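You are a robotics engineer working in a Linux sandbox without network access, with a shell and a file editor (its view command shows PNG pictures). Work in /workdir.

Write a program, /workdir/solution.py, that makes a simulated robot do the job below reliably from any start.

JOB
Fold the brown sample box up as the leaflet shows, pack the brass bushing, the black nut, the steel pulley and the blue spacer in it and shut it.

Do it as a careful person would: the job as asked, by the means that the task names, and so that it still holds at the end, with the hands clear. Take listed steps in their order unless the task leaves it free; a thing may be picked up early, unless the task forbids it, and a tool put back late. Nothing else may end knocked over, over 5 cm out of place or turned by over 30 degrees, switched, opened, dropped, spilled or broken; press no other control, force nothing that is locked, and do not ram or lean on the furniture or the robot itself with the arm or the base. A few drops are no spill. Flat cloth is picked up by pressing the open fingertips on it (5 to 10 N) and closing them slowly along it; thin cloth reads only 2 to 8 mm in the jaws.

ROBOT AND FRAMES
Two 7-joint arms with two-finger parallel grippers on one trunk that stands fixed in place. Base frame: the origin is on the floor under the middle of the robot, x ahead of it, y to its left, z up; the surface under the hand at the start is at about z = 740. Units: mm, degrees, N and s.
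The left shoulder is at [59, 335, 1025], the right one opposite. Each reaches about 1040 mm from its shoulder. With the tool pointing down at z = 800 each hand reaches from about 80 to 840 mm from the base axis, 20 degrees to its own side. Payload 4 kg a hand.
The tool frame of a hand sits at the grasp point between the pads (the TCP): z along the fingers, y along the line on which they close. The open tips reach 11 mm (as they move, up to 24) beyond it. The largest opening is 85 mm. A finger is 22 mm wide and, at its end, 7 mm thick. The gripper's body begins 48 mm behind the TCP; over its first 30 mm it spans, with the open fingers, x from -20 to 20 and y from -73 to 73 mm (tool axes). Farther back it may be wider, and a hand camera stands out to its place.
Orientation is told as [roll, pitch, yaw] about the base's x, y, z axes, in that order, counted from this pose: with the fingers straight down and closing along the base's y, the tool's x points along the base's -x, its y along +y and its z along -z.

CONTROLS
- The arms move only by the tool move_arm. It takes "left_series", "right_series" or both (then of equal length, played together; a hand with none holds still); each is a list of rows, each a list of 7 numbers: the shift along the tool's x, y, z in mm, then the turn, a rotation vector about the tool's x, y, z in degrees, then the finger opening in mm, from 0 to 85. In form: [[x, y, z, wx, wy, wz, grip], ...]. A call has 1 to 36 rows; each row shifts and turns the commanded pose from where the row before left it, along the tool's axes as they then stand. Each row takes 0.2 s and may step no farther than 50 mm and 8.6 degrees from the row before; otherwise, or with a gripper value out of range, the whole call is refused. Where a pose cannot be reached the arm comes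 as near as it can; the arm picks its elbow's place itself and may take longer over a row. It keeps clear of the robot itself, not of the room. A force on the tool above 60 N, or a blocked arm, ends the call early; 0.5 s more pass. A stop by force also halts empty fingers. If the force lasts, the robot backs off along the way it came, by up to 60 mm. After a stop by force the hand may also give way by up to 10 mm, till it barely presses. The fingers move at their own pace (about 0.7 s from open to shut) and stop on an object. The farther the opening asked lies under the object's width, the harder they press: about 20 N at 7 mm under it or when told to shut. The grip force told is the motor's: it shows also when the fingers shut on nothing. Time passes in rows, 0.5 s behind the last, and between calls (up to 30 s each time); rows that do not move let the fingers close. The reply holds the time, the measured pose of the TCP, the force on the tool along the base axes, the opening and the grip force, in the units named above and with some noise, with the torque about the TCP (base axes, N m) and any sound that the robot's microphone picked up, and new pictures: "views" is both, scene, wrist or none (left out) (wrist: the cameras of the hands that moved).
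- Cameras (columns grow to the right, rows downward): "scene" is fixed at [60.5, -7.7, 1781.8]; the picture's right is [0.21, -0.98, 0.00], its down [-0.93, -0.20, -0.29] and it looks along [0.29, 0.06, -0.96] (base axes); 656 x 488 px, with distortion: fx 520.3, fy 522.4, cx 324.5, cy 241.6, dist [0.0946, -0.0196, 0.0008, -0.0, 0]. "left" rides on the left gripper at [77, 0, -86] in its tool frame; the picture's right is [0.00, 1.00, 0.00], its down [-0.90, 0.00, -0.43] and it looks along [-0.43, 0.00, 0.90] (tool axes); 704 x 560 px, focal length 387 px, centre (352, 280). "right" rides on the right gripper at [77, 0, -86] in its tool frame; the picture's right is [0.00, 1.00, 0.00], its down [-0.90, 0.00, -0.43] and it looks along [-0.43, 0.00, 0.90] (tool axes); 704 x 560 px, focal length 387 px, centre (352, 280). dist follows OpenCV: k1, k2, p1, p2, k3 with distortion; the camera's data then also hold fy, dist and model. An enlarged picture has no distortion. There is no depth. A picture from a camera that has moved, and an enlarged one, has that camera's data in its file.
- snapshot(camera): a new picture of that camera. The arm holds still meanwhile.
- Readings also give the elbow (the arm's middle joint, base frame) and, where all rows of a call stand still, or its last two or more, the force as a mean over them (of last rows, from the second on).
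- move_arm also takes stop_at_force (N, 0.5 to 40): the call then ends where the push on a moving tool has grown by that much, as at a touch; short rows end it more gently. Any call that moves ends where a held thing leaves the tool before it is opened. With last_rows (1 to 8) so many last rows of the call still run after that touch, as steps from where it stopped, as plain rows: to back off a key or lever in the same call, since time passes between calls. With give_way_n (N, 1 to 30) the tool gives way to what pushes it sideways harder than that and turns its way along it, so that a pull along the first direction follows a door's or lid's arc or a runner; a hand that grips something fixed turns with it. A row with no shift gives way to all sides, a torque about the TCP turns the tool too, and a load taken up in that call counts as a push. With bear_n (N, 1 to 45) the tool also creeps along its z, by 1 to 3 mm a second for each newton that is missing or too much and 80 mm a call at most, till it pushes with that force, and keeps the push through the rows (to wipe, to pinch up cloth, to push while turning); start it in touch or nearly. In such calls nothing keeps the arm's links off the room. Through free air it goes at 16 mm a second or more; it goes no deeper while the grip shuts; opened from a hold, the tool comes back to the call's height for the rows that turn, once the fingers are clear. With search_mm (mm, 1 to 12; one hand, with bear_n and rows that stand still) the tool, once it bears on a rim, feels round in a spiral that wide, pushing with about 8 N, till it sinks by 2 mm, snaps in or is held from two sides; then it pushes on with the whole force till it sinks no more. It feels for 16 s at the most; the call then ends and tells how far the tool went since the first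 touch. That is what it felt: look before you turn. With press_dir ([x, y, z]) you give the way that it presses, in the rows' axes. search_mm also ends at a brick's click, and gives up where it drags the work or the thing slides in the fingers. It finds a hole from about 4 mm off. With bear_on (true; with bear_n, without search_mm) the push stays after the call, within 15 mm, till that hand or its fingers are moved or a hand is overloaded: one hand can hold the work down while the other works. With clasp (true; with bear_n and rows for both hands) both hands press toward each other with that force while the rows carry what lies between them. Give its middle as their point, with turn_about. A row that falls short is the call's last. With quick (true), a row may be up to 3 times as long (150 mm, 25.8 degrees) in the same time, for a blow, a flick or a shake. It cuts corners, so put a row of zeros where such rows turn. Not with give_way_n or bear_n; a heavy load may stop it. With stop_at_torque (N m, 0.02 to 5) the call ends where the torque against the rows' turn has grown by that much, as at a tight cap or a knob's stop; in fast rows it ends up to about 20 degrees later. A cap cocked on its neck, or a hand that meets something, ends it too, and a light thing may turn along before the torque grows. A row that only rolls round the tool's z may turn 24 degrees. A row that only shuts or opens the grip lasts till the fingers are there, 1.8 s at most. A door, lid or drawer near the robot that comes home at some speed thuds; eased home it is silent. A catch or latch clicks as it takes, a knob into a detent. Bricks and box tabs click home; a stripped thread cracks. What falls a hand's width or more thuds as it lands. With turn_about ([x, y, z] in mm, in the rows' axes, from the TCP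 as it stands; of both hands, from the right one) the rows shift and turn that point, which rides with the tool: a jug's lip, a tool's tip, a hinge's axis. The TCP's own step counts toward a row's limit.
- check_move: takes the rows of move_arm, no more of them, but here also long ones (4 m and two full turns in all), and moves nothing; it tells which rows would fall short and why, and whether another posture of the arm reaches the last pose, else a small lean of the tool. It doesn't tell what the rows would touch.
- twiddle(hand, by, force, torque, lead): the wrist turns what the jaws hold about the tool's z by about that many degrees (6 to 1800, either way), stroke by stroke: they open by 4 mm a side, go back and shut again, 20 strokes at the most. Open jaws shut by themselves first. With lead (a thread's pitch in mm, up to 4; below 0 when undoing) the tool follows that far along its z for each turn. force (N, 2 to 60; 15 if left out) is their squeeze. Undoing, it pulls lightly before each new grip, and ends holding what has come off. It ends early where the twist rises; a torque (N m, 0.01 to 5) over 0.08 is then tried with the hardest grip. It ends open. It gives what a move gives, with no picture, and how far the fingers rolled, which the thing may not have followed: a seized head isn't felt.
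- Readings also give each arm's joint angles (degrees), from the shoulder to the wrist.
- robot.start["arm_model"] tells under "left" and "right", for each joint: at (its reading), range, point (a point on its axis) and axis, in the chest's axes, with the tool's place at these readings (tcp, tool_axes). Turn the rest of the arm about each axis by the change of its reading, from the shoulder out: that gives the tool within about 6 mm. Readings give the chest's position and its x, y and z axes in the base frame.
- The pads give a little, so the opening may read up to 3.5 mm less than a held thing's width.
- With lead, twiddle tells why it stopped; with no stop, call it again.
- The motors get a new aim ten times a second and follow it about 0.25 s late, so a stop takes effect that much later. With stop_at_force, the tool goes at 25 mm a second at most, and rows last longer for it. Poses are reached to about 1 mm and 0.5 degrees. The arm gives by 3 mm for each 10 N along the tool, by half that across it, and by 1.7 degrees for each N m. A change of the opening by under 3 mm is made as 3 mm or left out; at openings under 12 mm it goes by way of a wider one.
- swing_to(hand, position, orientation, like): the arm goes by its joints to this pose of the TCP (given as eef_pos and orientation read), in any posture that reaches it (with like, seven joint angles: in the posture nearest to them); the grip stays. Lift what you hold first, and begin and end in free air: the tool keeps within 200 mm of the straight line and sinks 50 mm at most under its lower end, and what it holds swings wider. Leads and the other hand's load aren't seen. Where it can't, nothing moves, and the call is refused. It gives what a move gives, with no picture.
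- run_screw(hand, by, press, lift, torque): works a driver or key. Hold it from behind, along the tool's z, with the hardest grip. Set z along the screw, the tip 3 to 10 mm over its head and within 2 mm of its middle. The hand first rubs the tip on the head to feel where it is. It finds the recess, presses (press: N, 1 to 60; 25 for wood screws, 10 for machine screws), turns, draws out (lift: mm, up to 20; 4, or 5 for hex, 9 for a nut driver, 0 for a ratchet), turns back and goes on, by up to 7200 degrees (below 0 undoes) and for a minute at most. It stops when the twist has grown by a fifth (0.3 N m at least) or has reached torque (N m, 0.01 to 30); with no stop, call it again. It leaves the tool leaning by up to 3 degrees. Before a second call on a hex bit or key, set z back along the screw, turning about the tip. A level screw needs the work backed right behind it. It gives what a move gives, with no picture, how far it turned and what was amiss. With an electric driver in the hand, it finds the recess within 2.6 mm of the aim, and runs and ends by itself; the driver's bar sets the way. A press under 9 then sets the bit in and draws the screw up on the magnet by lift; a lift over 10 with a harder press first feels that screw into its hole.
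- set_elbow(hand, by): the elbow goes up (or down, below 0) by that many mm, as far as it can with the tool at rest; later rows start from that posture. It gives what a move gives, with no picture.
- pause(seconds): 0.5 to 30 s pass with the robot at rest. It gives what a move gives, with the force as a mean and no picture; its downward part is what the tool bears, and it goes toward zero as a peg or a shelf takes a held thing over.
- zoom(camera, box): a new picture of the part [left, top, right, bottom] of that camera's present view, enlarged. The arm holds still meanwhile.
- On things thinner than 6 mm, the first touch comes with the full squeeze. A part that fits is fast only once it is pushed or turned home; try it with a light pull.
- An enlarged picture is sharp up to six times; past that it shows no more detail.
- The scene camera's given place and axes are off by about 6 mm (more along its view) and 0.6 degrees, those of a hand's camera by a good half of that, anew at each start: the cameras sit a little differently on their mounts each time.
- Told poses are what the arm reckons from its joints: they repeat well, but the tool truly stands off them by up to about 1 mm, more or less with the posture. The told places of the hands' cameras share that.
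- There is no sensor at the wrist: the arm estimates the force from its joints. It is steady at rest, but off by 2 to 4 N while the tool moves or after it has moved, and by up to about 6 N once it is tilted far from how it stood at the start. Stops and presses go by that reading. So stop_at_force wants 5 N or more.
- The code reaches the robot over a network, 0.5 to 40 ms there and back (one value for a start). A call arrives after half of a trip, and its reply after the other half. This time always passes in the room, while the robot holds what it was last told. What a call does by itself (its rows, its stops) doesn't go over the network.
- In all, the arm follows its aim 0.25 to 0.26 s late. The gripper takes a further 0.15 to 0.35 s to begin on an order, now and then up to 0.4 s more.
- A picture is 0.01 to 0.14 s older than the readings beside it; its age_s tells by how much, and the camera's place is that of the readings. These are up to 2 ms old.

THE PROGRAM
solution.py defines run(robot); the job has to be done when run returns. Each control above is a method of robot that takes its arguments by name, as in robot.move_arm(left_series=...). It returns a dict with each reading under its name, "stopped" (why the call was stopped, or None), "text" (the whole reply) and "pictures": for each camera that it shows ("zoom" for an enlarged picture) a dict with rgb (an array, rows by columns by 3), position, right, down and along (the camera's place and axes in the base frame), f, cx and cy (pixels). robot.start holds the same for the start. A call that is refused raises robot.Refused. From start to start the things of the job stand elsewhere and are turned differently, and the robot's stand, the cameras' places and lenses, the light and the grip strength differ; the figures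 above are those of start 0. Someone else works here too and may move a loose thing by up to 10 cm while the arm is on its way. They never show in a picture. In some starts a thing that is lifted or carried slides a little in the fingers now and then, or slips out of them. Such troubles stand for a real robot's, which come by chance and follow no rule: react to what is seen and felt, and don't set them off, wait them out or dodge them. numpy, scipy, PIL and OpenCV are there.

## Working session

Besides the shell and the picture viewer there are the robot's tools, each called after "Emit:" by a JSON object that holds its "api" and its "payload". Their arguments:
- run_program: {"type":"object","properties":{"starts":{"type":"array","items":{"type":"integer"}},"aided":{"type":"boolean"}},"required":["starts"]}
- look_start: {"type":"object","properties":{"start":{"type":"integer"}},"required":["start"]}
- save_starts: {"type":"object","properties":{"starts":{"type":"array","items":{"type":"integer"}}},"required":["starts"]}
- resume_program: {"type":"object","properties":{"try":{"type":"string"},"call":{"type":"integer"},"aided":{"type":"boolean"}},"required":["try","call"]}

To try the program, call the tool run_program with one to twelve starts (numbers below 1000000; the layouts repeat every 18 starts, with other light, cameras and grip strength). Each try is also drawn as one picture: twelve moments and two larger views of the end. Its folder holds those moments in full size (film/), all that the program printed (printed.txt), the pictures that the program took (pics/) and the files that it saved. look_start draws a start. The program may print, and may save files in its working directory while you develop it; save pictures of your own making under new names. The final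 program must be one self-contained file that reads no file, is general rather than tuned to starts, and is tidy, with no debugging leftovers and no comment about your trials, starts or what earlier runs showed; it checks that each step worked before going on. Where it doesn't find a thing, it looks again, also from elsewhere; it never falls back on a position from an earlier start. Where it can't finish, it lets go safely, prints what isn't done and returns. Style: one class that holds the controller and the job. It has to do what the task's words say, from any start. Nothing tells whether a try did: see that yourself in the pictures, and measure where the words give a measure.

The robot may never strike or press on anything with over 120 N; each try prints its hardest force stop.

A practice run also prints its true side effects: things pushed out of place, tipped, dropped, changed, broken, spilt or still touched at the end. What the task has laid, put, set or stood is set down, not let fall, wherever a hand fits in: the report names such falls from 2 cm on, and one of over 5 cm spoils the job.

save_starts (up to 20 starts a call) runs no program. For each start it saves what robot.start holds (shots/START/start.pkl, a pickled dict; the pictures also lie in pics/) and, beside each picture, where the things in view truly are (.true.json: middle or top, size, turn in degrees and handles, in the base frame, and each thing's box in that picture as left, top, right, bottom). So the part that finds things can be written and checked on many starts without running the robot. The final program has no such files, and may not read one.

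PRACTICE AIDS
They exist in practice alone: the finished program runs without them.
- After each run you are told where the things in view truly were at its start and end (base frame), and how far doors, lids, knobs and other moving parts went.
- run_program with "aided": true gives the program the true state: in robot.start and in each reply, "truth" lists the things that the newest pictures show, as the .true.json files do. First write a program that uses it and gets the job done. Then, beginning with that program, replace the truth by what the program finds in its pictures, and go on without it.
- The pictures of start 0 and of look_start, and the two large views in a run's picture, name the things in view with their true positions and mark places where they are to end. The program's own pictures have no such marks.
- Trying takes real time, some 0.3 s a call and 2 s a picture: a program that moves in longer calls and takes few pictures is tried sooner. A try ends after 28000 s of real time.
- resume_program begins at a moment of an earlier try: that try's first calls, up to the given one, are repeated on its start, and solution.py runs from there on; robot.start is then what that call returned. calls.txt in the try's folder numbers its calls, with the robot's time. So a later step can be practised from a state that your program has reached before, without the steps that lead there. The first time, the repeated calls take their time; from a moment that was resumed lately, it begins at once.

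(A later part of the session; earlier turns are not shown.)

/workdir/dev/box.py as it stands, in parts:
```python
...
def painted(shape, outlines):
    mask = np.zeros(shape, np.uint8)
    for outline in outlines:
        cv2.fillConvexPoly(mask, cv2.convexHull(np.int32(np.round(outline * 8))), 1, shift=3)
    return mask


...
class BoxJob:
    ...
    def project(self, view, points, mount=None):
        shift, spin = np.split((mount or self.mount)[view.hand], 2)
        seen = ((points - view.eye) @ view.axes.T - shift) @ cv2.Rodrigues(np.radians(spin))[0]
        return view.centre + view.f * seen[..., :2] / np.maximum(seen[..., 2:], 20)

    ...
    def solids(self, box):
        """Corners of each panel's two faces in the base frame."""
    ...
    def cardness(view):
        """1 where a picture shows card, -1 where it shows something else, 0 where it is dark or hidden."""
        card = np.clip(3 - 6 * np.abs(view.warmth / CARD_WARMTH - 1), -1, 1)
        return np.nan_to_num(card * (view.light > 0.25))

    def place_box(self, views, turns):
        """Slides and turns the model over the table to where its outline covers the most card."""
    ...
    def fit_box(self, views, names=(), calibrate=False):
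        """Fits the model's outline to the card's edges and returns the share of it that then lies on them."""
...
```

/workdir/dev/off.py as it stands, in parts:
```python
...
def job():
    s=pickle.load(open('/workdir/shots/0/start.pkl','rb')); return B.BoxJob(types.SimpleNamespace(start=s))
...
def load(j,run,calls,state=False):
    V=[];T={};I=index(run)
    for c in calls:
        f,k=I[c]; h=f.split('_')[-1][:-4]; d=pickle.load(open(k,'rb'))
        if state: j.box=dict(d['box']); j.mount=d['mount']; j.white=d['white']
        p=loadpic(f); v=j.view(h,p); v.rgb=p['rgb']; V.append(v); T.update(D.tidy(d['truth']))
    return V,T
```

```bash
cd /workdir; sed -n 420,760p dev/box.py
```

```text
            values = optimize.least_squares(misfit, values, loss="cauchy", f_scale=search / 4, args=(found,),
                                            x_scale="jac", max_nfev=8).x
            self.box, self.mount = model(values)
        found = [self.edges(view, 3) for view in views]
        return sum((np.abs(e.gap) < 1.5).sum() for e in found) / max(sum(e.expected for e in found), 50)

    # ------------------------------------------------------------------ seeing the parts and the table

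    def part_score(self, part, views, points):
        """How well each point fits the top of a part: by its rim, its bore and, unless glare hides it, its colour."""
        offset = (np.arange(-30, 31)[:, None] + 1j * np.arange(-30, 31)) * FINE_CELL
        radius, radial = np.abs(offset), np.exp(-2j * np.angle(offset))
        face = (radius > part.bore / 2 + 1.5) & (radius < part.width / 2 - 1.5)
        mean = lambda image, shape: signal.fftconvolve(image, shape / np.abs(shape).sum(), "same").real
        score, votes = 0, 0.1
        for view in views:
            pixels = self.project(view, points + part.height * Z)
            warmth, light = sampled(view.warmth, pixels), sampled(view.light, pixels)
            slope = np.nan_to_num(np.tensordot([1, 1j], np.gradient(np.log(light)), 1))
            edge = slope ** 2 / (np.abs(slope) ** 2 + 0.025 ** 2)
            rim, bore = (np.maximum(mean(edge, radial * np.exp(-(radius - d / 2) ** 2)), 0) for d in (part.width, part.bore))
            colour = mean((part.warmth[0] < warmth) & (warmth < part.warmth[1])
                          & (part.light[0] < light) & (light < part.light[1]), face)
            ground = mean((warmth > -0.035) & (warmth < 1.35 * CARD_WARMTH) & (light > 0.25), np.abs(radius - 36) < 4)
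            shown = mean(np.isfinite(light), radius < 26) > 0.99
            score = score + shown * (np.sqrt(rim * bore) + 0.5 * colour * ground - 0.3 * (1 - ground))
            votes = votes + shown
        return cv2.GaussianBlur(score / votes, (0, 0), 0.6)

    def find_parts(self, views, corner=MAP_CORNER, size=MAP_SIZE):
        """The places of the parts that the pictures show. Each place goes to the part that fits it best."""
        points = self.grid(corner, size, FINE_CELL)
        scores, found = {name: self.part_score(part, views, points) for name, part in PARTS.items()}, {}
        self.last_score = {}
        while scores:
            name = max(scores, key=lambda n: scores[n].max())
            score = scores.pop(name)
            self.last_score[name] = round(float(score.max()), 2)
            if score.max() > 0.52:
                found[name] = points.reshape(-1, 3)[score.argmax(), :2]
                for rest in scores.values():
                    rest[np.linalg.norm(points[..., :2] - found[name], axis=2) < 30] = 0
        return found

    def level(self, spot, height):
        return np.array([*spot[:2], self.table + height])

    def distance_to(self, outlines):
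        """For each cell of the table's map, how far it lies from these outlines."""
        cells = [(np.array(outline)[:, 1::-1] - MAP_CORNER[::-1]) / CELL for outline in outlines]
        return CELL * ndimage.distance_transform_edt(1 - painted(np.int32(MAP_SIZE / CELL), cells))

    def map_table(self, views):
        """Marks what is not bare table, and picks the site for the work between the table's edge and the leaflet."""
        points, votes = self.grid(MAP_CORNER, MAP_SIZE, CELL), []
        for view in views:
            shade = np.log(view.light)
            rough = np.abs(cv2.GaussianBlur(shade, (0, 0), 0.7) - cv2.GaussianBlur(shade, (0, 0), 2.5))
            odd = (np.abs(cv2.GaussianBlur(view.warmth, (0, 0), 2)) > 0.03) | (view.light < 0.4) | (rough > 0.035)
            votes.append(sampled(ndimage.maximum_filter(odd, 7) + 0 * rough, self.project(view, points)))
        seen = np.isfinite(votes).sum(0)
        blocked = (np.nansum(votes, 0) > 0.6 * seen) & (self.distance_to(self.solids(self.box).values()) > 16)
        for spot in self.parts.values():
            if spot is not None:
                blocked &= np.linalg.norm(points[..., :2] - spot, axis=2) > 42
        labels = ndimage.label(blocked)[0]
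        blocked &= np.bincount(labels.ravel())[labels] > 40
        self.blocked = blocked | (seen == 0)
        depths, middle = points[blocked & (np.abs(points[..., 1]) < 330), 0], self.at(0, 65)[0]
        edge, self.far_limit = depths[depths < middle].max(initial=150), depths[depths > middle].min(initial=850)
        turned = cos(self.box["yaw"]) < 0
        self.front, self.back = ("left", "right") if turned else ("right", "left")
        self.site = {"x": min(max(430.0, edge + 170), self.far_limit - 180), "y": 40.0 * HANDS[self.front],
                     "yaw": 180.0 * turned}
        self.note(f"edge {edge} far {self.far_limit} site {self.site['x']} {list(self.last_score.values())}")

    def overlook(self):
        """Pictures of the whole table, from both sides and from ahead."""
        views = []
        for x, y, along, camera in ((500, 330, -Z, Y), (540, 160, sin(10) * X - cos(10) * Z, X)):
            for hand, sign in HANDS.items():
                self.travel(hand, (self.level((x, sign * y), 385), tool_axes(along, camera * [1, sign, 1]), OPEN), 300)
            views += self.look(*HANDS)
        return views

    def survey(self):
        """Finds the blank and the parts. Seen from several sides, the blank also shows how the cameras sit."""
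        for _ in range(3):
            views = self.overlook()
            self.place_box(views, np.arange(0, 360, 4.0))
            self.withdraw()
            share = self.fit_box(views + self.look(*HANDS), calibrate=True)
            self.compare((), share)
            if share > 0.85:
                self.parts.update(self.find_parts(views))
                return self.map_table(views)
            self.mount = {hand: np.zeros(6) for hand in HANDS}
        raise RuntimeError("the flat box was not found")

    # ------------------------------------------------------------------ keeping track of the box

    def station(self, hand):
        """A pose clear of the work, from which the hand's camera sees the box over the fingers."""
        middle, sign = self.at(0, 70, 20), HANDS[hand]
        eye = self.level((middle[0], np.clip(middle[1] + sign * 255, -300, 300)), 360)
        R = tool_axes(unit(middle + sign * 50 * Y - eye) * cos(14) + X * sin(14), X)
        return eye - R @ CAMERA + R[:, 2] * reach(OPEN), R, OPEN

    def withdraw(self, *hands):
        for hand in hands or HANDS:
            if np.linalg.norm(self.here(hand)[0] - self.station(hand)[0]) > 25:
                self.travel(hand, self.station(hand))

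    def observe(self, *names, hands=tuple(HANDS)):
        """Measures anew where the box stands and how far the named creases are folded."""
        expected = dict(self.box)
        self.withdraw(*hands)
        views = self.look(*hands)
        for _ in range(2):
            self.place_box(views, np.arange(-24, 25, 3.0))
            for name in names:
                self.scan_angle(views, name, np.arange(-40 * ("ear" in name), 111, 5.0))
            share = self.fit_box(views, names)
            self.compare(names, share)
            if share > 0.7:
                return
            if len(hands) == 2:
                self.box, views = dict(expected), self.overlook()
        raise RuntimeError("the box doesn't look as it should")

    def confirm(self, hand):
        """Makes sure with this hand's camera that the box still stands where it was measured."""
        measured, before = dict(self.box), np.array([self.at(0, 0), self.at(0, 200)])
        share = self.fit_box(self.look(hand))
        shift = np.abs([self.at(0, 0), self.at(0, 200)] - before).max()
        self.note(f"confirm {share:.2f} {shift:.1f}")
        self.box = measured
        if share < 0.5 or shift > 5:
            raise InterruptedError("the box has moved")

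    def step(self, what, done, action, *names, tries=3):
        """Does an action until the pictures show that it is done."""
        for _ in range(tries):
            if done():
                return
            self.mark(what)
            try:
                action()
            except InterruptedError as reason:
                print(f"{what}: {reason}")
                self.let_go()
            self.observe(*names)
        if not done():
            raise RuntimeError(f"{what} didn't work")

    def let_go(self):
        """Sets down what a hand holds and lifts both hands off the work."""
        for hand in HANDS:
            if self.grip[hand] == SHUT and self.state[hand + "_width"] > 12:
                self.set_down(hand, 0.0)
            self.move(hand, [self.here(hand, opening=max(self.grip[hand], 24.0))] * 3 + [self.here(hand, Z * 30, max(self.grip[hand], 24.0))], step=6)

    # ------------------------------------------------------------------ hands on the box

    def upright(self, hand, camera, lean=0.0):
        """Tool axes that lean to the hand's own end of the box, with the camera "out" at that end or "far"."""
        out = self.way(0, -1 if hand == self.front else 1)
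        return tool_axes(-Z * cos(lean) - out * sin(lean), out if camera == "out" else self.way(1, 0))

    def press(self, hand, pose, force):
        """Comes down on the box with shut fingers and presses on it."""
        lifted = lambda by: (pose[0] + Z * by, *pose[1:])
        self.travel(hand, lifted(max(self.table + 62 - pose[0][2], 15)))
        if self.move(hand, [lifted(5)], step=5, stop_at_force=10):
            raise InterruptedError("something is under the hand")
        idle, depth = self.force(hand)[2], 0.0
        for _ in range(3):
            missing = force - (self.force(hand)[2] - idle)
            if missing < 3:
                break
            depth += missing / 2.3
            self.move(hand, [lifted(-depth)], step=5)
        self.note(f"press {depth:.1f} tip {self.tip(hand)[2] - pose[0][2]:.1f}")

    def hold(self, hand, x, y, force=20.0, z=CARD, lean=22.0):
        R = self.upright(hand, "out", lean)
        self.press(hand, (self.at(x, y, z) - R[:, 0] * FINGER_HALF, R, SHUT), force)
        self.confirm(self.other(hand))

    # ------------------------------------------------------------------ parts

    def locate(self, name):
        for _ in range(2):
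            if self.parts[name] is None:
                self.parts.update(self.find_parts(self.overlook()))
                self.withdraw()
        if self.parts[name] is None:
            raise RuntimeError(f"the {name} was not found")
        return self.parts[name]

    def spot_part(self, hand, name):
        """Looks at the place where a part should be and returns how far from there it is."""
        before = self.parts[name]
        self.parts[name] = self.find_parts(self.look(hand), before - 160, (320, 320)).get(name)
        self.part_note(name)
        return np.inf if self.parts[name] is None else np.linalg.norm(self.parts[name] - before)

    def grasp_for(self, name):
        """The hand and the tool axes that leave the open fingers the most room beside a part."""
        spot = self.parts[name]
        hand = "left" if spot[1] > self.site["y"] else "right"
        others = [p for other, p in self.parts.items() if other != name and p is not None]
        walls = self.distance_to([s for s in self.solids(self.box).values() if s[:, 2].max() > self.table + 8])

        def room(R):
            fingers = spot + np.outer([-36, 36], R[:2, 1])
            gaps = [np.linalg.norm(fingers - p, axis=1).min() - 22 for p in others]
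            return min(20, *gaps, *sampled(walls, (fingers - MAP_CORNER)[:, ::-1] / CELL))

        choices = [tool_axes(-Z, X), tool_axes(-Z, -HANDS[hand] * Y), tool_axes(-Z * cos(16) - X * sin(16), X)]
        choices = [R for R in choices if self.reaches(hand, (self.level(spot, 30), R, SHUT))]
        if not choices:
            raise RuntimeError(f"the {name} is out of reach")
        return hand, max(choices, key=room)

    def pick(self, name):
        self.locate(name)
        hand, R = self.grasp_for(name)
        width = PARTS[name].width
        over = lambda height, opening: (self.level(self.parts[name], height) + R[:, 2] * (reach(opening) - reach(width)), R, opening)
        self.travel(hand, over(140, OPEN))
        for height in (62, 30):
            if self.spot_part(hand, name) > 20:
                raise InterruptedError("it has moved")
            self.move(hand, [over(height, OPEN if height > 50 else width + 24)] * 2, step=20)
        if self.move(hand, [over(GRASP_HEIGHT, width + 24)], step=5, stop_at_force=10):
            raise InterruptedError("the fingers met something")
        self.move(hand, [self.here(hand, opening=SHUT)] * 5)
        self.move(hand, [self.here(hand, Z * 25)], step=10)
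        self.note(f"width {self.state[hand + '_width']}")
        if self.state[hand + "_width"] < 12:
            raise InterruptedError("the fingers are empty")
        return hand

    def carry(self, hand, route, height):
        tip, R, _ = self.here(hand)
        self.move(hand, [(self.level(spot, height), R, SHUT) for spot in (tip, *route)], step=20)

    def set_down(self, hand, floor):
        """Lowers a part until it stands, and opens the fingers."""
        tip, R, _ = self.here(hand)
        self.move(hand, [(self.level(tip, floor - 1), R, SHUT)], step=4, stop_at_force=6)
        self.note(f"down {self.tip(hand)[2] - self.table:.1f}")
        self.move(hand, [self.here(hand, opening=min(self.state[hand + "_width"] + 8, OPEN))] * 4)
        self.move(hand, [self.here(hand, Z * 70)], step=15)

    def shift_part(self, name, route, height, floor):
        hand = self.pick(name)
        self.carry(hand, route, height)
        if floor:
            self.confirm(self.other(hand))
        self.set_down(hand, floor)
        self.parts[name] = np.array(route[-1][:2])
        self.move(hand, [self.here(hand, Z * 60, OPEN)] * 3)
        self.spot_part(hand, name)

    # ------------------------------------------------------------------ making room

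    def slide_path(self):
        """Poses of the blank on its way to the site, drawn back where a corner would meet the leaflet."""
        farthest = lambda box: max(solid[:, 0].max() for solid in self.solids(box).values())
        change = {key: self.site[key] - self.box[key] for key in self.site}
        change["yaw"] = (change["yaw"] + 180) % 360 - 180
        path = []
        for t in span(0, 1, 1 / max(4, abs(change["yaw"]) / 2, np.hypot(change["x"], change["y"]) / 8)):
            box = {**self.box, **{key: self.box[key] + t * change[key] for key in change}}
            limit = np.interp(t, [0, 0.3], [max(farthest(self.box), self.far_limit - 20), self.far_limit - 20])
            path.append({**box, "x": box["x"] - max(0.0, farthest(box) - limit)})
        return path

    def room_needed(self):
        """For each cell of the map, how far it lies outside of the room that the blank and the hands need."""
        site = {**self.box, **self.site}
        work = np.array(both_halves([(150, -225), (150, 325)])) @ self.heading(site)[:2, :2].T + [site["x"], site["y"]]
        return self.distance_to([work] + [solid for box in self.slide_path() for solid in self.solids(box).values()]) - 45

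    def in_way(self, name):
        spot = self.parts[name]
        return spot is None or sampled(self.room_needed(), (spot - MAP_CORNER)[None, ::-1] / CELL)[0] < 0

    def set_aside(self, name):
        spot, points = self.locate(name), self.grid(MAP_CORNER, MAP_SIZE, CELL)[..., :2]
        if not self.in_way(name):
            return
        hand = self.grasp_for(name)[0]
        free = (self.room_needed() > 12) & (CELL * ndimage.distance_transform_edt(~self.blocked) > 65)
        free &= (points[..., 0] > 330) & (points[..., 0] < self.far_limit - 20) & (HANDS[hand] * points[..., 1] > -100)
        for other, p in self.parts.items():
            if other != name and p is not None:
                free &= np.linalg.norm(points - p, axis=2) > 80
        if not free.any():
            raise RuntimeError(f"there is no room for the {name}")
        goal = points[free][np.linalg.norm(points[free] - spot, axis=1).argmin()]
        self.shift_part(name, [goal], 36, 0.0)

    def at_site(self):
        return (np.hypot(self.box["x"] - self.site["x"], self.box["y"] - self.site["y"]) < 12
                and abs((self.box["yaw"] - self.site["yaw"] + 180) % 360 - 180) < 3)

    def slide_blank(self):
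        for name in PARTS:
            self.step(f"setting the {name} aside", lambda: not self.in_way(name), lambda: self.set_aside(name), tries=4)
        start, path = self.box, self.slide_path()
        for spot in (190, 150, 110, 70):
            poses = {hand: [] for hand in HANDS}
            for self.box in path:
                for hand, y in ((self.front, spot - 220), (self.back, spot)):
                    poses[hand].append((self.at(0, y, CARD), self.upright(hand, "far", 10), SHUT))
            if all(self.reaches(hand, pose) for hand in HANDS for pose in poses[hand]):
                break
        self.box = start
        self.withdraw()
        self.press(self.front, poses[self.front][0], 10)
        self.confirm(self.back)
        self.press(self.back, poses[self.back][0], 10)
        sunk = {hand: self.here(hand)[0] - poses[hand][0][0] for hand in HANDS}
        self.box = path[-1]
        self.play({hand: [(tip + sunk[hand], R, SHUT) for tip, R, _ in poses[hand]] for hand in HANDS}, step=20)
        self.play({hand: [self.here(hand, Z * 20)] for hand in HANDS}, step=5)

    # ------------------------------------------------------------------ folding

    def pusher(self, hand, outward):
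        """Pose of shut, upright fingers by the lower edge of their flat side, which faces against outward."""
        R = self.upright(hand, "out" if abs(outward @ self.way(0, 1)) > 0.5 else "far")
        return lambda point: (point + outward * FINGER_HALF, R, SHUT)

    @staticmethod
    def on_arc(hinge, outward, angle, radius):
        """Point on the outer face of a panel that is folded up by angle."""
        return (hinge + radius * (outward * cos(angle) + Z * sin(angle))
```

```bash
cd /workdir; sed -n 760,1001p dev/box.py; cat dev/devrun.py dev/go.sh dev/off.py
```

```text
        return (hinge + radius * (outward * cos(angle) + Z * sin(angle))
                + CARD / 2 * (outward * sin(angle) - Z * cos(angle)))

    def crack(self, hand, hinge, outward, length, squeeze=13.0, top=42.0):
        """Lifts a flat panel by friction on its cut edge, so that its crease keeps a first bend.

        Returns how far the box gave way to the push."""
        pose = self.pusher(hand, outward)
        arc = lambda angle, inward: pose(self.on_arc(hinge, outward, angle, length) - outward * inward - Z * 2.5)
        given = lambda: squeeze - (self.tip(hand) - self.here(hand)[0]) @ outward
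        self.travel(hand, pose(self.on_arc(hinge, outward, 0, length + 8) + Z * 8))
        self.move(hand, [arc(0, -8), arc(0, squeeze)], step=3)
        self.note(f"given {given():.1f}")
        squeeze += 2 * np.clip(given(), 0, 5)
        self.move(hand, [arc(0, squeeze)], step=3)
        self.move(hand, [arc(a, squeeze) for a in span(0, top, np.degrees(3 / length))], step=6)
        shift = given()
        self.note(f"lifted {shift:.1f}")
        self.move(hand, [arc(a, squeeze) for a in span(top, top / 2, np.degrees(5 / length))] + [arc(top / 2, -10)], step=6)
        return shift

    def fold(self, hand, hinge, outward, length, rest, top):
        """Folds a panel that stands off the table at the angle rest over to the angle top."""
        pose = self.pusher(hand, outward)
        overlap = min(12.0, length * sin(rest))

        def at_angle(angle, squeeze=None):
            if angle >= 90:
                return pose(self.on_arc(hinge, outward, angle, length - 12))
            squeeze = np.interp(angle, [15, 45, 80], [8, 5, 0]) if squeeze is None else squeeze
            below = np.interp(angle, [55, 85], [overlap, 12])
            return pose(self.on_arc(hinge, outward, angle, length) - Z * below - outward * squeeze)

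        outside = at_angle(rest, -14)
        if self.here(hand)[0][2] > self.table + 100:
            self.travel(hand, outside)
        self.move(hand, [outside], step=10)
        self.move(hand, [at_angle(a) for a in span(rest, top, min(4, np.degrees(6 / length)))], step=6)
        self.wait(6)
        self.note("folded")
        back = [at_angle(a, 0) for a in span(top, 0.6 * top - 18, np.degrees(7 / length))]
        self.move(hand, back + [(back[-1][0] + outward * 8, *outside[1:])], step=10)

    def fold_panel(self, name, hand, hinge, outward, length, top, along=0.0):
        """Gives a flat panel its first bend and then folds it, further along its crease where that leaves more room."""
        rest = min(self.box[name], 70)
        if rest < 12:
            hinge, rest = hinge - 0.6 * outward * self.crack(hand, hinge, outward, length), 8
        self.box[name] = 0.58 * top
        self.fold(hand, hinge + self.way(0, along), outward, length, rest, top)
        self.withdraw(hand)

    def fold_side(self, side):
        sign = SIDES[side]
        self.hold(self.front, -sign * 35, -25, 38)
        self.fold_panel(f"{side} side", self.back, self.at(sign * SIDE_X, -12, CARD / 2), self.way(sign, 0), WALL, 164, 47)
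        self.box.update({f"{side} side": 88, f"{side} front ear": -15, f"{side} back ear": -15})

    def fold_ears(self, end):
        hand, towards = (self.back, 1) if end == "back" else (self.front, -1)
        R = self.upright(hand, "far")

        def at_angle(sign, angle, gap=0.0):
            along, normal = np.array([-sin(angle), cos(angle)]), np.array([cos(angle), sin(angle)])
            a, b = 36 * along + (CARD / 2 + np.abs(normal) @ [FINGER_HALF, FINGER_THICK] + gap) * normal
            return self.at(sign * (SIDE_X + 2 + a), towards * (EAR_Y + b), 10), R, SHUT

        self.hold(self.other(hand), 0, -towards * 25)
        for side, sign in SIDES.items():
            name = f"{side} {end} ear"
            if self.box[name] < 70:
                first = min(self.box[name], -25)
                self.travel(hand, at_angle(sign, first, 15))
                self.box[name] = 93
                self.move(hand, [at_angle(sign, a) for a in span(first, 155, 10)], step=10)
                self.wait(6)
                self.move(hand, [at_angle(sign, a) for a in span(155, 70, 12)], step=12)
        self.withdraw(hand)

    def bend_front(self):
        """Gives the front wall a first bend. Its long strip buckles under more than a light push."""
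        hand, hinge, outward, length = self.front, self.at(0, -BASE_Y, CARD / 2), self.way(0, -1), WALL + RIM + INNER
        pose = self.pusher(hand, outward)
        arc = lambda angle, inward: pose(self.on_arc(hinge, outward, angle, length - inward) - Z * 2.5)
        self.hold(self.back, 0, 30)
        self.travel(hand, pose(self.on_arc(hinge, outward, 0, length + 8) + Z * 8))
        self.move(hand, [arc(0, -7), arc(0, 5.5)], step=3)
        self.move(hand, [arc(a, 5.5) for a in (1.5, 3, *span(5, 42, 3.5))], step=20)
        self.note("lifted")
        self.wait(3)
        self.move(hand, [arc(a, 2.5) for a in span(42, 21, 4.5)] + [arc(18, -12)], step=6)
        self.box["front wall"] = 17
        self.withdraw(hand)

    def roll_front(self):
        """Raises the front wall, rolls the inner wall over the ears and pushes its tabs into their slots."""
        hand = self.front
        along = lambda angle: np.array([-cos(angle), sin(angle)])

        def rolling(wall, roll, radius=31.0):
            angle = wall + roll
            hinge = np.array([-BASE_Y, CARD / 2]) + WALL * along(wall) + RIM * along(wall + roll / 2)
            lean = np.interp(roll, [0, 90, 160], [35, 20, 0])
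            across = np.array([cos(lean), sin(lean)])
            inner = (hinge + CARD / 2 * along(angle - 90) + radius * along(angle)
                     - across * FINGER_THICK * np.interp(angle + lean, [170, 190], [1, 0]))
            outer = -BASE_Y - CARD / 2 - np.interp(roll, [70, 110], [10, 0])
            opening = np.clip((inner[0] - outer) / cos(lean), 0, 0.7 * roll)
            y, z = inner - across * opening / 2
            return self.at(0, y, max(z, 4)), self.upright(hand, "far", lean), opening

        def pinching(opening, width, lean=-8.0):
            outer = np.array([-BASE_Y - CARD / 2 + 39 * sin(lean), 12])
            y, z = outer + np.array([cos(lean), sin(lean)]) * width / 2
            return self.at(0, y, z), self.upright(hand, "far", lean), opening

        self.hold(self.back, 0, 30)
        self.travel(hand, rolling(0, 0, 62))
        self.move(hand, [rolling(0, 0, 40)] + [rolling(a, 0) for a in span(6, 30, 4)], step=6)
        self.move(hand, [rolling(a, 0) for a in span(30, 90, 4)]
                  + [rolling(np.interp(r, [45, 80, 120, 150], [90, 88, 88, 90]), r) for r in span(0, 155, 4)], step=10)
        self.peek("rolled")
        self.box.update({"front wall": 90, "rim": 90, "inner wall": 90})
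        self.move(hand, [pinching(31.5, 31.5)], step=3)
        for opening, width in ((25.5, 25.5), (20.5, 20.5), (15.5, 15.5), (3, 15.5)):
            self.move(hand, [pinching(opening, width)] * 3, step=3)
        self.peek("pinched")
        self.move(hand, [self.here(hand, opening=30)] * 4 + [self.here(hand, Z * 80, 30)])
        R = self.upright(hand, "out", 20)
        self.press(hand, (self.at(0, -75, 51) - R[:, 0] * FINGER_HALF, R, SHUT), 14)
        self.withdraw(hand)

    def fold_back(self):
        """Folds the back wall up by tipping the tray over it. The lid's weight then keeps the tray tipped."""
        self.hold(self.back, 0, 108, 30, lean=33)
        self.box["rocked"] = True
        self.fold_panel("back wall", self.front, self.at(0, BASE_Y, CARD / 2), self.way(0, -1), 2 * BASE_Y + CARD / 2, 93)

    def fold_wing(self, side):
        sign = SIDES[side]
        hand, held, cracked, along = (self.back, 172, 187, 35) if side == "far" else (self.front, 237, 222, -35)
        self.hold(self.other(hand), -sign * 35, held, 38)
        self.fold_panel(f"{side} wing", hand, self.at(sign * LID_X, cracked, CARD / 2), self.way(sign, 0), WING, 165, along)

    def fold_flap(self):
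        self.hold(self.front, 0, 185, 38)
        self.fold_panel("flap", self.back, self.at(0, FLAP_Y, CARD / 2), self.way(0, 1), FLAP, 137)

    def on_lid(self, wall, lid, radius, out=0.0):
        """Point at radius from the lid's crease and out beyond its middle plane, for these two crease angles."""
        a = wall + lid
        return self.at(0, BASE_Y + WALL * cos(wall) + radius * cos(a) + out * sin(a),
                       CARD / 2 + WALL * sin(wall) + radius * sin(a) - out * cos(a))

    def lower_tray(self):
        """Lifts the lid by its flap until the tray stands on the table again."""
        hand, flap, top = self.back, self.box["flap"], self.box["back wall"] + 3

        def pinch(wall, opening, depth=20.0):
            pull = np.interp(wall, [0, 6], [0, 3])
            tip = self.on_lid(wall, 0, LID + pull + (FLAP - depth) * cos(flap), -(FLAP - depth) * sin(flap))
            return tip, self.upright(hand, "far", 90 - flap - wall), opening

        self.travel(hand, pinch(0, 36, -20))
        self.confirm(self.front)
        if self.move(hand, [pinch(0, 36)], step=5, stop_at_force=10):
            raise InterruptedError("the fingers met something")
        self.move(hand, [pinch(0, SHUT)] * 5 + [pinch(a, SHUT) for a in span(0, top, 2)], step=10)
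        self.box["rocked"] = False
        self.peek("lowered")
        self.move(hand, [pinch(top, 30)] * 4 + [pinch(top, 30, -25)], step=15)

    # ------------------------------------------------------------------ packing and shutting

    def inside(self, name):
        return self.parts[name] is not None and np.all(np.abs(self.local(self.parts[name])[:2]) < (52, 46))

    def pack(self, name):
        x, y = self.local(self.locate(name))[:2]
        round_the_lid = [self.at(140, y), self.at(140, 30)] if y > 60 else []
        self.shift_part(name, round_the_lid + [self.at(*PARTS[name].slot)], CARRY_HEIGHT, CARD)

    def lid_pusher(self, wall, lid, radius, lean, gap=0.0):
        """Fingertips on the outer face of the lid."""
        out = CARD / 2 + gap + 4.5 * abs(sin(wall + lid + lean))
        return self.on_lid(wall, lid, radius, out), self.upright(self.back, "far", lean), SHUT

    def shut(self):
        hand, wall, lid = self.back, self.box["back wall"], self.box["lid"]
        closing = lambda a: self.lid_pusher(90, a, 70 + a / 4, np.interp(a, [8, 50], [55, 30]))
        R = self.upright(self.front, "out", 6)
        guide = lambda y: (self.at(0, y, 54) + R[:, 0] * FINGER_HALF, R, SHUT)
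        self.hold(self.front, 0, -75, 12, 51, 20)
        self.travel(hand, self.lid_pusher(wall - 12, lid + 6, 170, 65, 10))
        self.move(hand, [self.lid_pusher(a, lid + 6, np.interp(a, [wall, wall + 25], [120, 70]), 55)
                         for a in span(wall - 8, 90, 4)] + [closing(a) for a in span(lid + 6, 40, 3)], step=12)
        self.move(self.front, [self.here(self.front, Z * 12)], step=6)
        self.move(self.front, [self.here(self.front, self.way(0, -40)), guide(-100)], step=15)
        self.move(hand, [closing(a) for a in span(40, 66, 3)], step=12)
        self.move(self.front, [guide(-65.5)], step=4)
        self.peek("guided")
        self.move(hand, [closing(a) for a in span(66, 77, 1.5)], step=12)
        self.move(self.front, [guide(-100)], step=6)
        self.move(hand, [closing(a) for a in span(77, 93, 1.5)], step=12)
        self.box.update({"back wall": 89, "lid": 91, "flap": 88, "far wing": 91, "near wing": 91})
        self.wait(6)
        self.peek("pressed")
        self.move(hand, [closing(a) for a in span(90, 60, 3)], step=12)

    # ------------------------------------------------------------------ the job

    def folded(self, least, *names):
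        return lambda: all(self.box[name] >= least for name in names)

    def make_room(self):
        self.step("sliding the blank to its site", self.at_site, self.slide_blank, tries=4)

    def fold_sides(self):
        for side in SIDES:
            names = f"{side} side", f"{side} front ear", f"{side} back ear"
            self.step(f"folding the {side} side", self.folded(83, names[0]), lambda: self.fold_side(side), *names)

    def fold_tray(self):
        for end in ("back", "front"):
            names = [f"{side} {end} ear" for side in SIDES]
            self.step(f"folding the {end} ears", self.folded(70, *names), lambda: self.fold_ears(end), *names)
        self.step("bending the front wall", self.folded(8, "front wall"), self.bend_front, "front wall")
        self.step("rolling the front wall", self.folded(80, "front wall"), self.roll_front, "front wall")

    def fold_lid(self):
        self.step("folding the back wall", self.folded(35, "back wall"), self.fold_back, "back wall")
        for side in SIDES:
            self.step(f"folding the {side} wing", self.folded(88, f"{side} wing"), lambda: self.fold_wing(side), f"{side} wing")
        self.step("folding the flap", self.folded(65, "flap"), self.fold_flap, "flap")
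        self.step("lowering the tray", lambda: not self.box["rocked"], self.lower_tray, "back wall", "lid")

    def pack_parts(self):
        for name in PARTS:
            self.step(f"packing the {name}", lambda: self.inside(name), lambda: self.pack(name), tries=5)

    def shut_lid(self):
        self.step("shutting the lid", self.folded(84, "lid"), self.shut, "lid", "back wall")
import sys, os, pickle, glob, numpy as np, time
np.set_printoptions(precision=1, suppress=True, linewidth=220)
PIV={'front wall':(0,-76.7),'back wall':(0,76.7),'left side':(-81.6,0),'right side':(81.6,0)}
def short(n): return ''.join(w[0] for w in n.split()) if ' ' in n else n
def true_pose(T):
    b=T.get('brown sample box')
    if not b: return None
    A=[(0,0)]; Bp=[b['centre'][:2]]
    for k,p in PIV.items():
        if k in T: A.append(p); Bp.append(T[k]['pivot'][:2])
    A=np.array(A,float); Bp=np.array(Bp,float); yaw=np.radians(b['yaw'])
    if b['tilt']>3:
        if 'back wall' not in T: return None
        ax=T['back wall']['axis']; yaw=np.arctan2(ax[1],ax[0]); A=np.array([[0,76.7]]); Bp=np.array([T['back wall']['pivot'][:2]])
    elif len(A)>2:
        a=A-A.mean(0); c=Bp-Bp.mean(0); y2=np.arctan2((a[:,0]*c[:,1]-a[:,1]*c[:,0]).sum(),(a*c).sum())
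        yaw+=np.clip((y2-yaw+np.pi)%(2*np.pi)-np.pi,-0.0087,0.0087)
    R=np.array([[np.cos(yaw),-np.sin(yaw)],[np.sin(yaw),np.cos(yaw)]])
    return np.array([*(Bp-A@R.T).mean(0),np.degrees(yaw)%360])
def true_angles(T):
    out={}
    for k,v in T.items():
        if 'now' not in v: continue
        out[k.replace('wall top','rim').replace('lid flap','flap').replace('lid wing','wing')]=v['now']
    return out
def tidy(truth): return {t['name'].replace('brown sample box ',''):t for t in truth or []}
def make(Job):
  class Dev(Job):
    calls=0; shown={}; elbow=0; T={}; Tt=-1
    def call(s,name,**kw):
        r=Job.call(s,name,**kw); s.calls+=1
        if r.get('truth'):
            s.T={**s.T,**tidy(r['truth'])} if name=='snapshot' and s.Tt==s.calls-1 else tidy(r['truth']); s.Tt=s.calls
            if name=='snapshot': pickle.dump(dict(truth=r['truth'],box=dict(s.box),mount=s.mount,white=s.white),open(f'truth_{s.calls:03d}.pkl','wb'))
        if 'left_elbow' in r:
            e=max(r['left_elbow'][1],-r['right_elbow'][1]-60)
            if e>max(s.elbow,430): print('  !elbow',s.calls,r['left_elbow'],r['right_elbow']); s.elbow=e+10
        extra=[l for l in r['text'].split('\n') if l and not any(l.startswith(k) for k in('time','left_','right_','chest','left joints','right joints','hardest','stops so','stopped in'))]
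        if name not in('snapshot','zoom') and (extra or (r['stopped'] and 'stop_at_force' not in kw)): print(f'  !{s.calls}',(r['stopped'] or '')[:90],*[e[:170] for e in extra])
        return r
    def swing(s,hand,pose):
        q0=np.array(s.state[hand+'_joint angles']); t0=s.state['time']; Job.swing(s,hand,pose); q1=np.array(s.state[hand+'_joint angles'])
        A=[s.arm(hand,q0+t*(q1-q0)) for t in np.linspace(0,1,11)]
        T=np.array([a[0]+24*a[1][:,2] for a in A]); dev=T-np.linspace(T[0],T[-1],11)
        sag=min(T[0,2],T[-1,2])-T[:,2].min(); err=np.linalg.norm(s.measured(hand)[0]-s.aim[hand][0])
        if sag>40 or np.abs(dev[:,:2]).max()>70 or err>2.5: print(f'  !swing {s.calls} {hand} sag {sag:.0f} dev {np.abs(dev).max(0)} err {err:.1f} t {s.state["time"]-t0:.1f}',q1)
    def note(s,what):
        A=true_angles(s.T) if s.Tt==s.calls else {}
        ch={k:v for k,v in A.items() if abs(v-s.shown.get(k,0))>=1.5}; s.shown={**s.shown,**ch}
        p=true_pose(s.T) if s.Tt==s.calls else None
        e='' if p is None else 'err%s'%((np.array([s.box[k] for k in('x','y','yaw')])-p+180)%360-180)+(f" tilt{s.T['brown sample box']['tilt']}" if s.T['brown sample box']['tilt']>1 else '')
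        F=' '.join(f"{h[0]}{np.round(s.force(h)).astype(int)}" for h in('left','right') if np.linalg.norm(s.force(h))>4.5)
        print(f'{s.calls} {what}:',*[f'{short(k)}={v:.0f}' for k,v in ch.items()],e,F)
    def key(s): return '/workdir/dev/state/%.1f_%s.pkl'%(s.state['time'],'_'.join('%.0f'%v for v in s.state['left_joint angles'][:4]+s.state['right_joint angles'][:4]))
    def mark(s,name):
        os.makedirs('/workdir/dev/state',exist_ok=True)
        pickle.dump({k:v for k,v in s.__dict__.items() if k not in('robot','views')},open(s.key(),'wb'))
        print(f'== {name} @{s.calls} t={s.state["time"]:.0f}')
    def restore(s):
        if s.state['time']>0:
            vec=lambda k: np.array([float(v) for v in os.path.basename(k)[:-4].split('_')])
            me=vec(s.key())
            k=min(glob.glob('/workdir/dev/state/*.pkl'),key=lambda k:(round(np.abs(vec(k)-me).sum(),1),-os.path.getmtime(k)))
            if np.abs(vec(k)-me).sum()>0.5: print('restore mismatch',k,me)
            s.__dict__.update(pickle.load(open(k,'rb'))); return True
    def stages(s,*names):
        t0=time.time()
        try:
            for n in names: getattr(s,n)()
        except RuntimeError as e: print('FAILED',e)
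        s.mark('end'); print('real',round(time.time()-t0))
    def peek(s,what):
        if PEEK: s.call('snapshot',camera='scene'); s.note(what)
    def compare(s,names,share):
        A=true_angles(s.T); sg=np.cos(np.radians(s.box['yaw']))>0
        tn=lambda n: n.replace('far','right' if sg else 'left').replace('near','left' if sg else 'right')
        s.note(f'seen {share:.2f} '+' '.join(f"{short(n)}:{s.box[n]:.0f}/{A.get(tn(n),np.nan):.0f}" for n in names))
    def part_note(s,n):
        p=s.parts[n]; print(s.calls,'  part',n[-4:],s.last_score[n],None if p is None else (p-s.T[n]['centre'][:2] if n in s.T else p))
  return Dev
PEEK=True
#!/bin/bash
# usage: go.sh stage1 stage2 ...
l=$(printf "'%s'," "$@")
cat > /workdir/solution.py <<F
import sys; sys.path.insert(0,'/workdir/dev')
import box, devrun
def run(robot):
    j=devrun.make(box.BoxJob)(robot); j.restore()
    j.stages($l)
F
import sys; sys.path.insert(0,'/workdir/dev')
import box as B, devrun as D, pickle, json, numpy as np, time, cv2, types, glob, os
from lib import loadpic
np.set_printoptions(precision=1,suppress=True,linewidth=200)
def job():
    s=pickle.load(open('/workdir/shots/0/start.pkl','rb')); return B.BoxJob(types.SimpleNamespace(start=s))
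def index(run):
    P=sorted(f for f in glob.glob(f'{run}/pics/*.png') if '/000_' not in f); K=sorted(glob.glob(f'{run}/truth_*.pkl'))
    if len(P)!=len(K): print('count mismatch',len(P),len(K))
    return {int(k[-7:-4]):(p,k) for p,k in zip(P[-len(K):],K)}
def load(j,run,calls,state=False):
    V=[];T={};I=index(run)
    for c in calls:
        f,k=I[c]; h=f.split('_')[-1][:-4]; d=pickle.load(open(k,'rb'))
        if state: j.box=dict(d['box']); j.mount=d['mount']; j.white=d['white']
        p=loadpic(f); v=j.view(h,p); v.rgb=p['rgb']; V.append(v); T.update(D.tidy(d['truth']))
    return V,T
```

```bash
cd /workdir; ls runs | tail -3; tail -30 runs/049*/printed.txt; ls runs/049*/ | tr '\n' ' '; cat dev/t4.py dev/t7.py dev/t8.py
```

```text
046_start5
047_start3
049_start3
46 width 41.4: err[-0.2  1.4  0. ] 
48 down 3.0: err[-0.2  1.4  0. ] 
52   part acer 0.96 [-0.5  0.5]
  !swing 54 left sag 0 dev [84.3 31.8 86. ] err 0.6 t 5.6 [ -7.8 -12.6  -7.5 128.5 -10.2  50.4   4.9]
56 seen 1.00 : err[-0.5  1.   0.1] 
62 press 6.0 tip -0.7: err[-0.5  0.6 -0.2] r[-1 -2  9]
63 confirm 1.00 0.0: err[-0.5  0.7 -0.2] r[-1 -2  9]
68 press 4.3 tip -1.1: err[-0.5  0.4  0. ] l[0 0 8] r[-1 -2  9]
76 seen 0.99 : err[-0.2  1.8  0.2] 
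== sliding the blank to its site @76 t=131
83 press 4.3 tip -0.8: err[-0.   1.7  0.2] r[-3 -1  7]
84 confirm 0.99 0.2: err[-0.2  1.9  0.2] r[-3 -1  7]
90 press 6.0 tip -1.4: err[-0.4  1.7  0.2] l[-2 -1  8] r[-2 -1  7]
98 seen 0.99 : err[-0.4  1.9 -0. ] 
== folding the far side @98 t=164
104 press 18.9 tip -1.6: err[-0.5  1.7 -0. ] r[-6 -4 37]
105 confirm 0.99 0.3: err[-0.5  2.  -0. ] r[-6 -4 37]
109 given 0.7: rs=4 err[ 0.1  0.9 -0.2] l[16 -1 -1] r[-6 -4 36]
111 lifted 6.0: rs=50 err[ 0.5  0.3 -0.6] l[11 -1  4] r[-7 -3 37]
116 folded: rs=155 rbe=-58 rfe=-58 err[ 0.3  0.3 -0.6] l[2 0 8] r[-7 -2 36]
123 seen 0.99 fs:90/90 ffe:-28/-28 fbe:-28/nan: rfe=-28 rs=90 err[-0.   1.6 -0.1] 
== folding the near side @123 t=230
129 press 20.6 tip -1.5: rbe=-28 err[-0.1  1.3  0.2] r[-9 -6 36]
130 confirm 1.00 0.8: err[-0.   2.1  0.2] r[-9 -6 36]
134 given 3.8: err[-4.3  0.5 -0.2] l[-12  -1   2] r[-4 -3 34]
136 lifted 11.3: ls=43 err[-10.3  -0.1  -0.2] l[-14   1   6] r[ 3  0 31]
141 folded: ls=152 lbe=-51 lfe=-51 err[-10.3  -0.1  -0.2] l[-1  1  8] r[ 3 -1 31]
148 seen 0.96 ns:90/89 nfe:-25/-25 nbe:42/-25: lfe=-25 ls=89 lbe=-25 err[-0.1  1.7  0.2] 
== end @148 t=301
real 599
calls.txt film film.png pics printed.txt solution.py truth_005.pkl truth_006.pkl truth_011.pkl truth_012.pkl truth_017.pkl truth_018.pkl truth_021.pkl truth_023.pkl truth_033.pkl truth_036.pkl truth_037.pkl truth_040.pkl truth_042.pkl truth_052.pkl truth_055.pkl truth_056.pkl truth_063.pkl truth_075.pkl truth_076.pkl truth_084.pkl truth_097.pkl truth_098.pkl truth_105.pkl truth_122.pkl truth_123.pkl truth_130.pkl truth_147.pkl truth_148.pkl from off import *
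run=glob.glob(f'/workdir/runs/{sys.argv[1]}*')[0]
rows=[]
for c in sys.argv[2:]:
    j=job(); V,T=load(j,run,[int(c)],True); v=V[0]
    w=np.nan_to_num(v.warmth)
    col=cv2.applyColorMap(np.uint8(np.clip((w+0.1)/0.35,0,1)*255),cv2.COLORMAP_JET)
    rows.append(np.hstack([v.rgb[...,::-1],col]))
cv2.imwrite('/workdir/pics/a.png',np.vstack(rows))
from off import *
run=glob.glob('/workdir/runs/047*')[0]
j=job(); V,T=load(j,run,[22,23],True); print(j.fit_box(V))
ims=[]
for v in V:
    e=j.edges(v,4); im=cv2.resize(v.rgb[:360,:,::-1],None,fx=2,fy=2,interpolation=cv2.INTER_CUBIC)
    for p,g,n in zip(e.points,e.gap,e.normals):
        q=p-g*n; cv2.line(im,np.int32(q*2+.5).tolist(),np.int32((q+g*n*8)*2+.5).tolist(),(0,0,255) if g>0 else (255,0,0),1)
    ims.append(im); print(len(e.gap),e.expected)
cv2.imwrite('/workdir/pics/a.png',np.vstack(ims))
from off import *
from collections import defaultdict
flat=np.vstack([[(x,y) for z in(0,3) for x,y in p[2]] for p in B.PANELS.values()])
A=defaultdict(list)
for i in range(38):
    s=pickle.load(open(f'/workdir/shots/{i}/start.pkl','rb')); j=B.BoxJob(types.SimpleNamespace(start=s))
    V=[j.view(h,s['pictures'][h]) for h in B.HANDS]
    j.box.update(x=450,y=0); j.place_box(V,np.arange(0,360,4.)); j.fit_box(V,calibrate=True)
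    C=np.vstack(list(j.solids(j.box).values()))
    for v in V:
        e=j.edges(v,4)
        for a,b,t,g in zip(e.a,e.b,e.share[:,0],e.gap):
            p,q=(abs(flat[a][0]),flat[a][1]),(abs(flat[b][0]),flat[b][1])
            if (p[1],p[0])>(q[1],q[0]): p,q,t=q,p,1-t
            A[(*map(float,p),*map(float,q))].append((t,g*((C[a]-v.eye)@v.axes[2])/v.f))
for k,v in sorted(A.items(),key=lambda a:a[0][1]):
    v=np.array(v)
    if len(v)>100: print(k,len(v),np.array([np.median(v[(v[:,0]>=a)&(v[:,0]<=a+.34),1]) for a in(0,.33,.66)]))
run=glob.glob('/workdir/runs/047*')[0]
for calls in([5,6,11,12],[5,6,11,12,22,23]):
    j=job(); load(j,run,[22],True); V,T=load(j,run,[5,6,11,12,22,23]); j.mount={h:np.zeros(6) for h in B.HANDS}
    j.fit_box(V[:len(calls)],calibrate=True)
    np.set_printoptions(precision=2)
    print(j.mount,np.array([j.box[k] for k in('x','y','yaw')])-D.true_pose(T),[ (round(j.edges(v,4).gap.mean(),2),round(j.edges(v,4).gap.std(),2)) for v in V])
```

```bash
cd /workdir/dev; cat > t9.py <<'E'
from off import *
run=glob.glob(f'/workdir/runs/{sys.argv[1]}*')[0]
calls=[int(c) for c in sys.argv[2].split(',')]; name=sys.argv[3]
j=job(); V,T=load(j,run,calls,True); j.place_box(V,np.arange(-24,25,3.)); print(j.fit_box(V), {k:round(v,1) for k,v in j.box.items()})
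cards=[j.cardness(v) for v in V]
A=np.arange(-40,111,10.)
for v,c in zip(V,cards):
    s=np.array([(c*B.painted(c.shape,[j.project(v,q) for q in j.solids({**j.box,name:a}).values()])).sum() for a in A]); print(v.hand,(s-s.max()).astype(int))
ims=[]
for v,c in zip(V,cards):
    im=v.rgb[...,::-1].copy()
    for q in j.solids(j.box).values(): cv2.polylines(im,[cv2.convexHull(np.int32(j.project(v,q)))],True,(0,0,255),1)
    ims.append(np.hstack([im[:400],cv2.cvtColor(np.uint8((c[:400]+1)*127),cv2.COLOR_GRAY2BGR)]))
cv2.imwrite('/workdir/pics/a.png',np.vstack(ims))
E
python t9.py 049 147,148 "near back ear"
```

```text
0.8765264586160109 {'x': np.float64(437.9), 'y': np.float64(-28.3), 'yaw': np.float64(1.0), 'rocked': 0, 'floor': 0.0, 'front wall': 0.0, 'rim': 0.0, 'inner wall': 0.0, 'back wall': 0.0, 'lid': 0.0, 'flap': 0.0, 'far side': np.float64(89.9), 'far front ear': np.float64(-27.6), 'far back ear': np.float64(-28.1), 'far tab': 0.0, 'far wing': 0.0, 'near side': 88, 'near front ear': -15, 'near back ear': -15, 'near tab': 0.0, 'near wing': 0.0}
left [-859 -658 -567 -572 -344 -104   -3   -3   -3   -1    0    0    0    0    0    0]
right [-401 -139    0 -129 -179 -158 -141 -121 -106  -92  -84  -75  -69  -62  -57  -56]
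```

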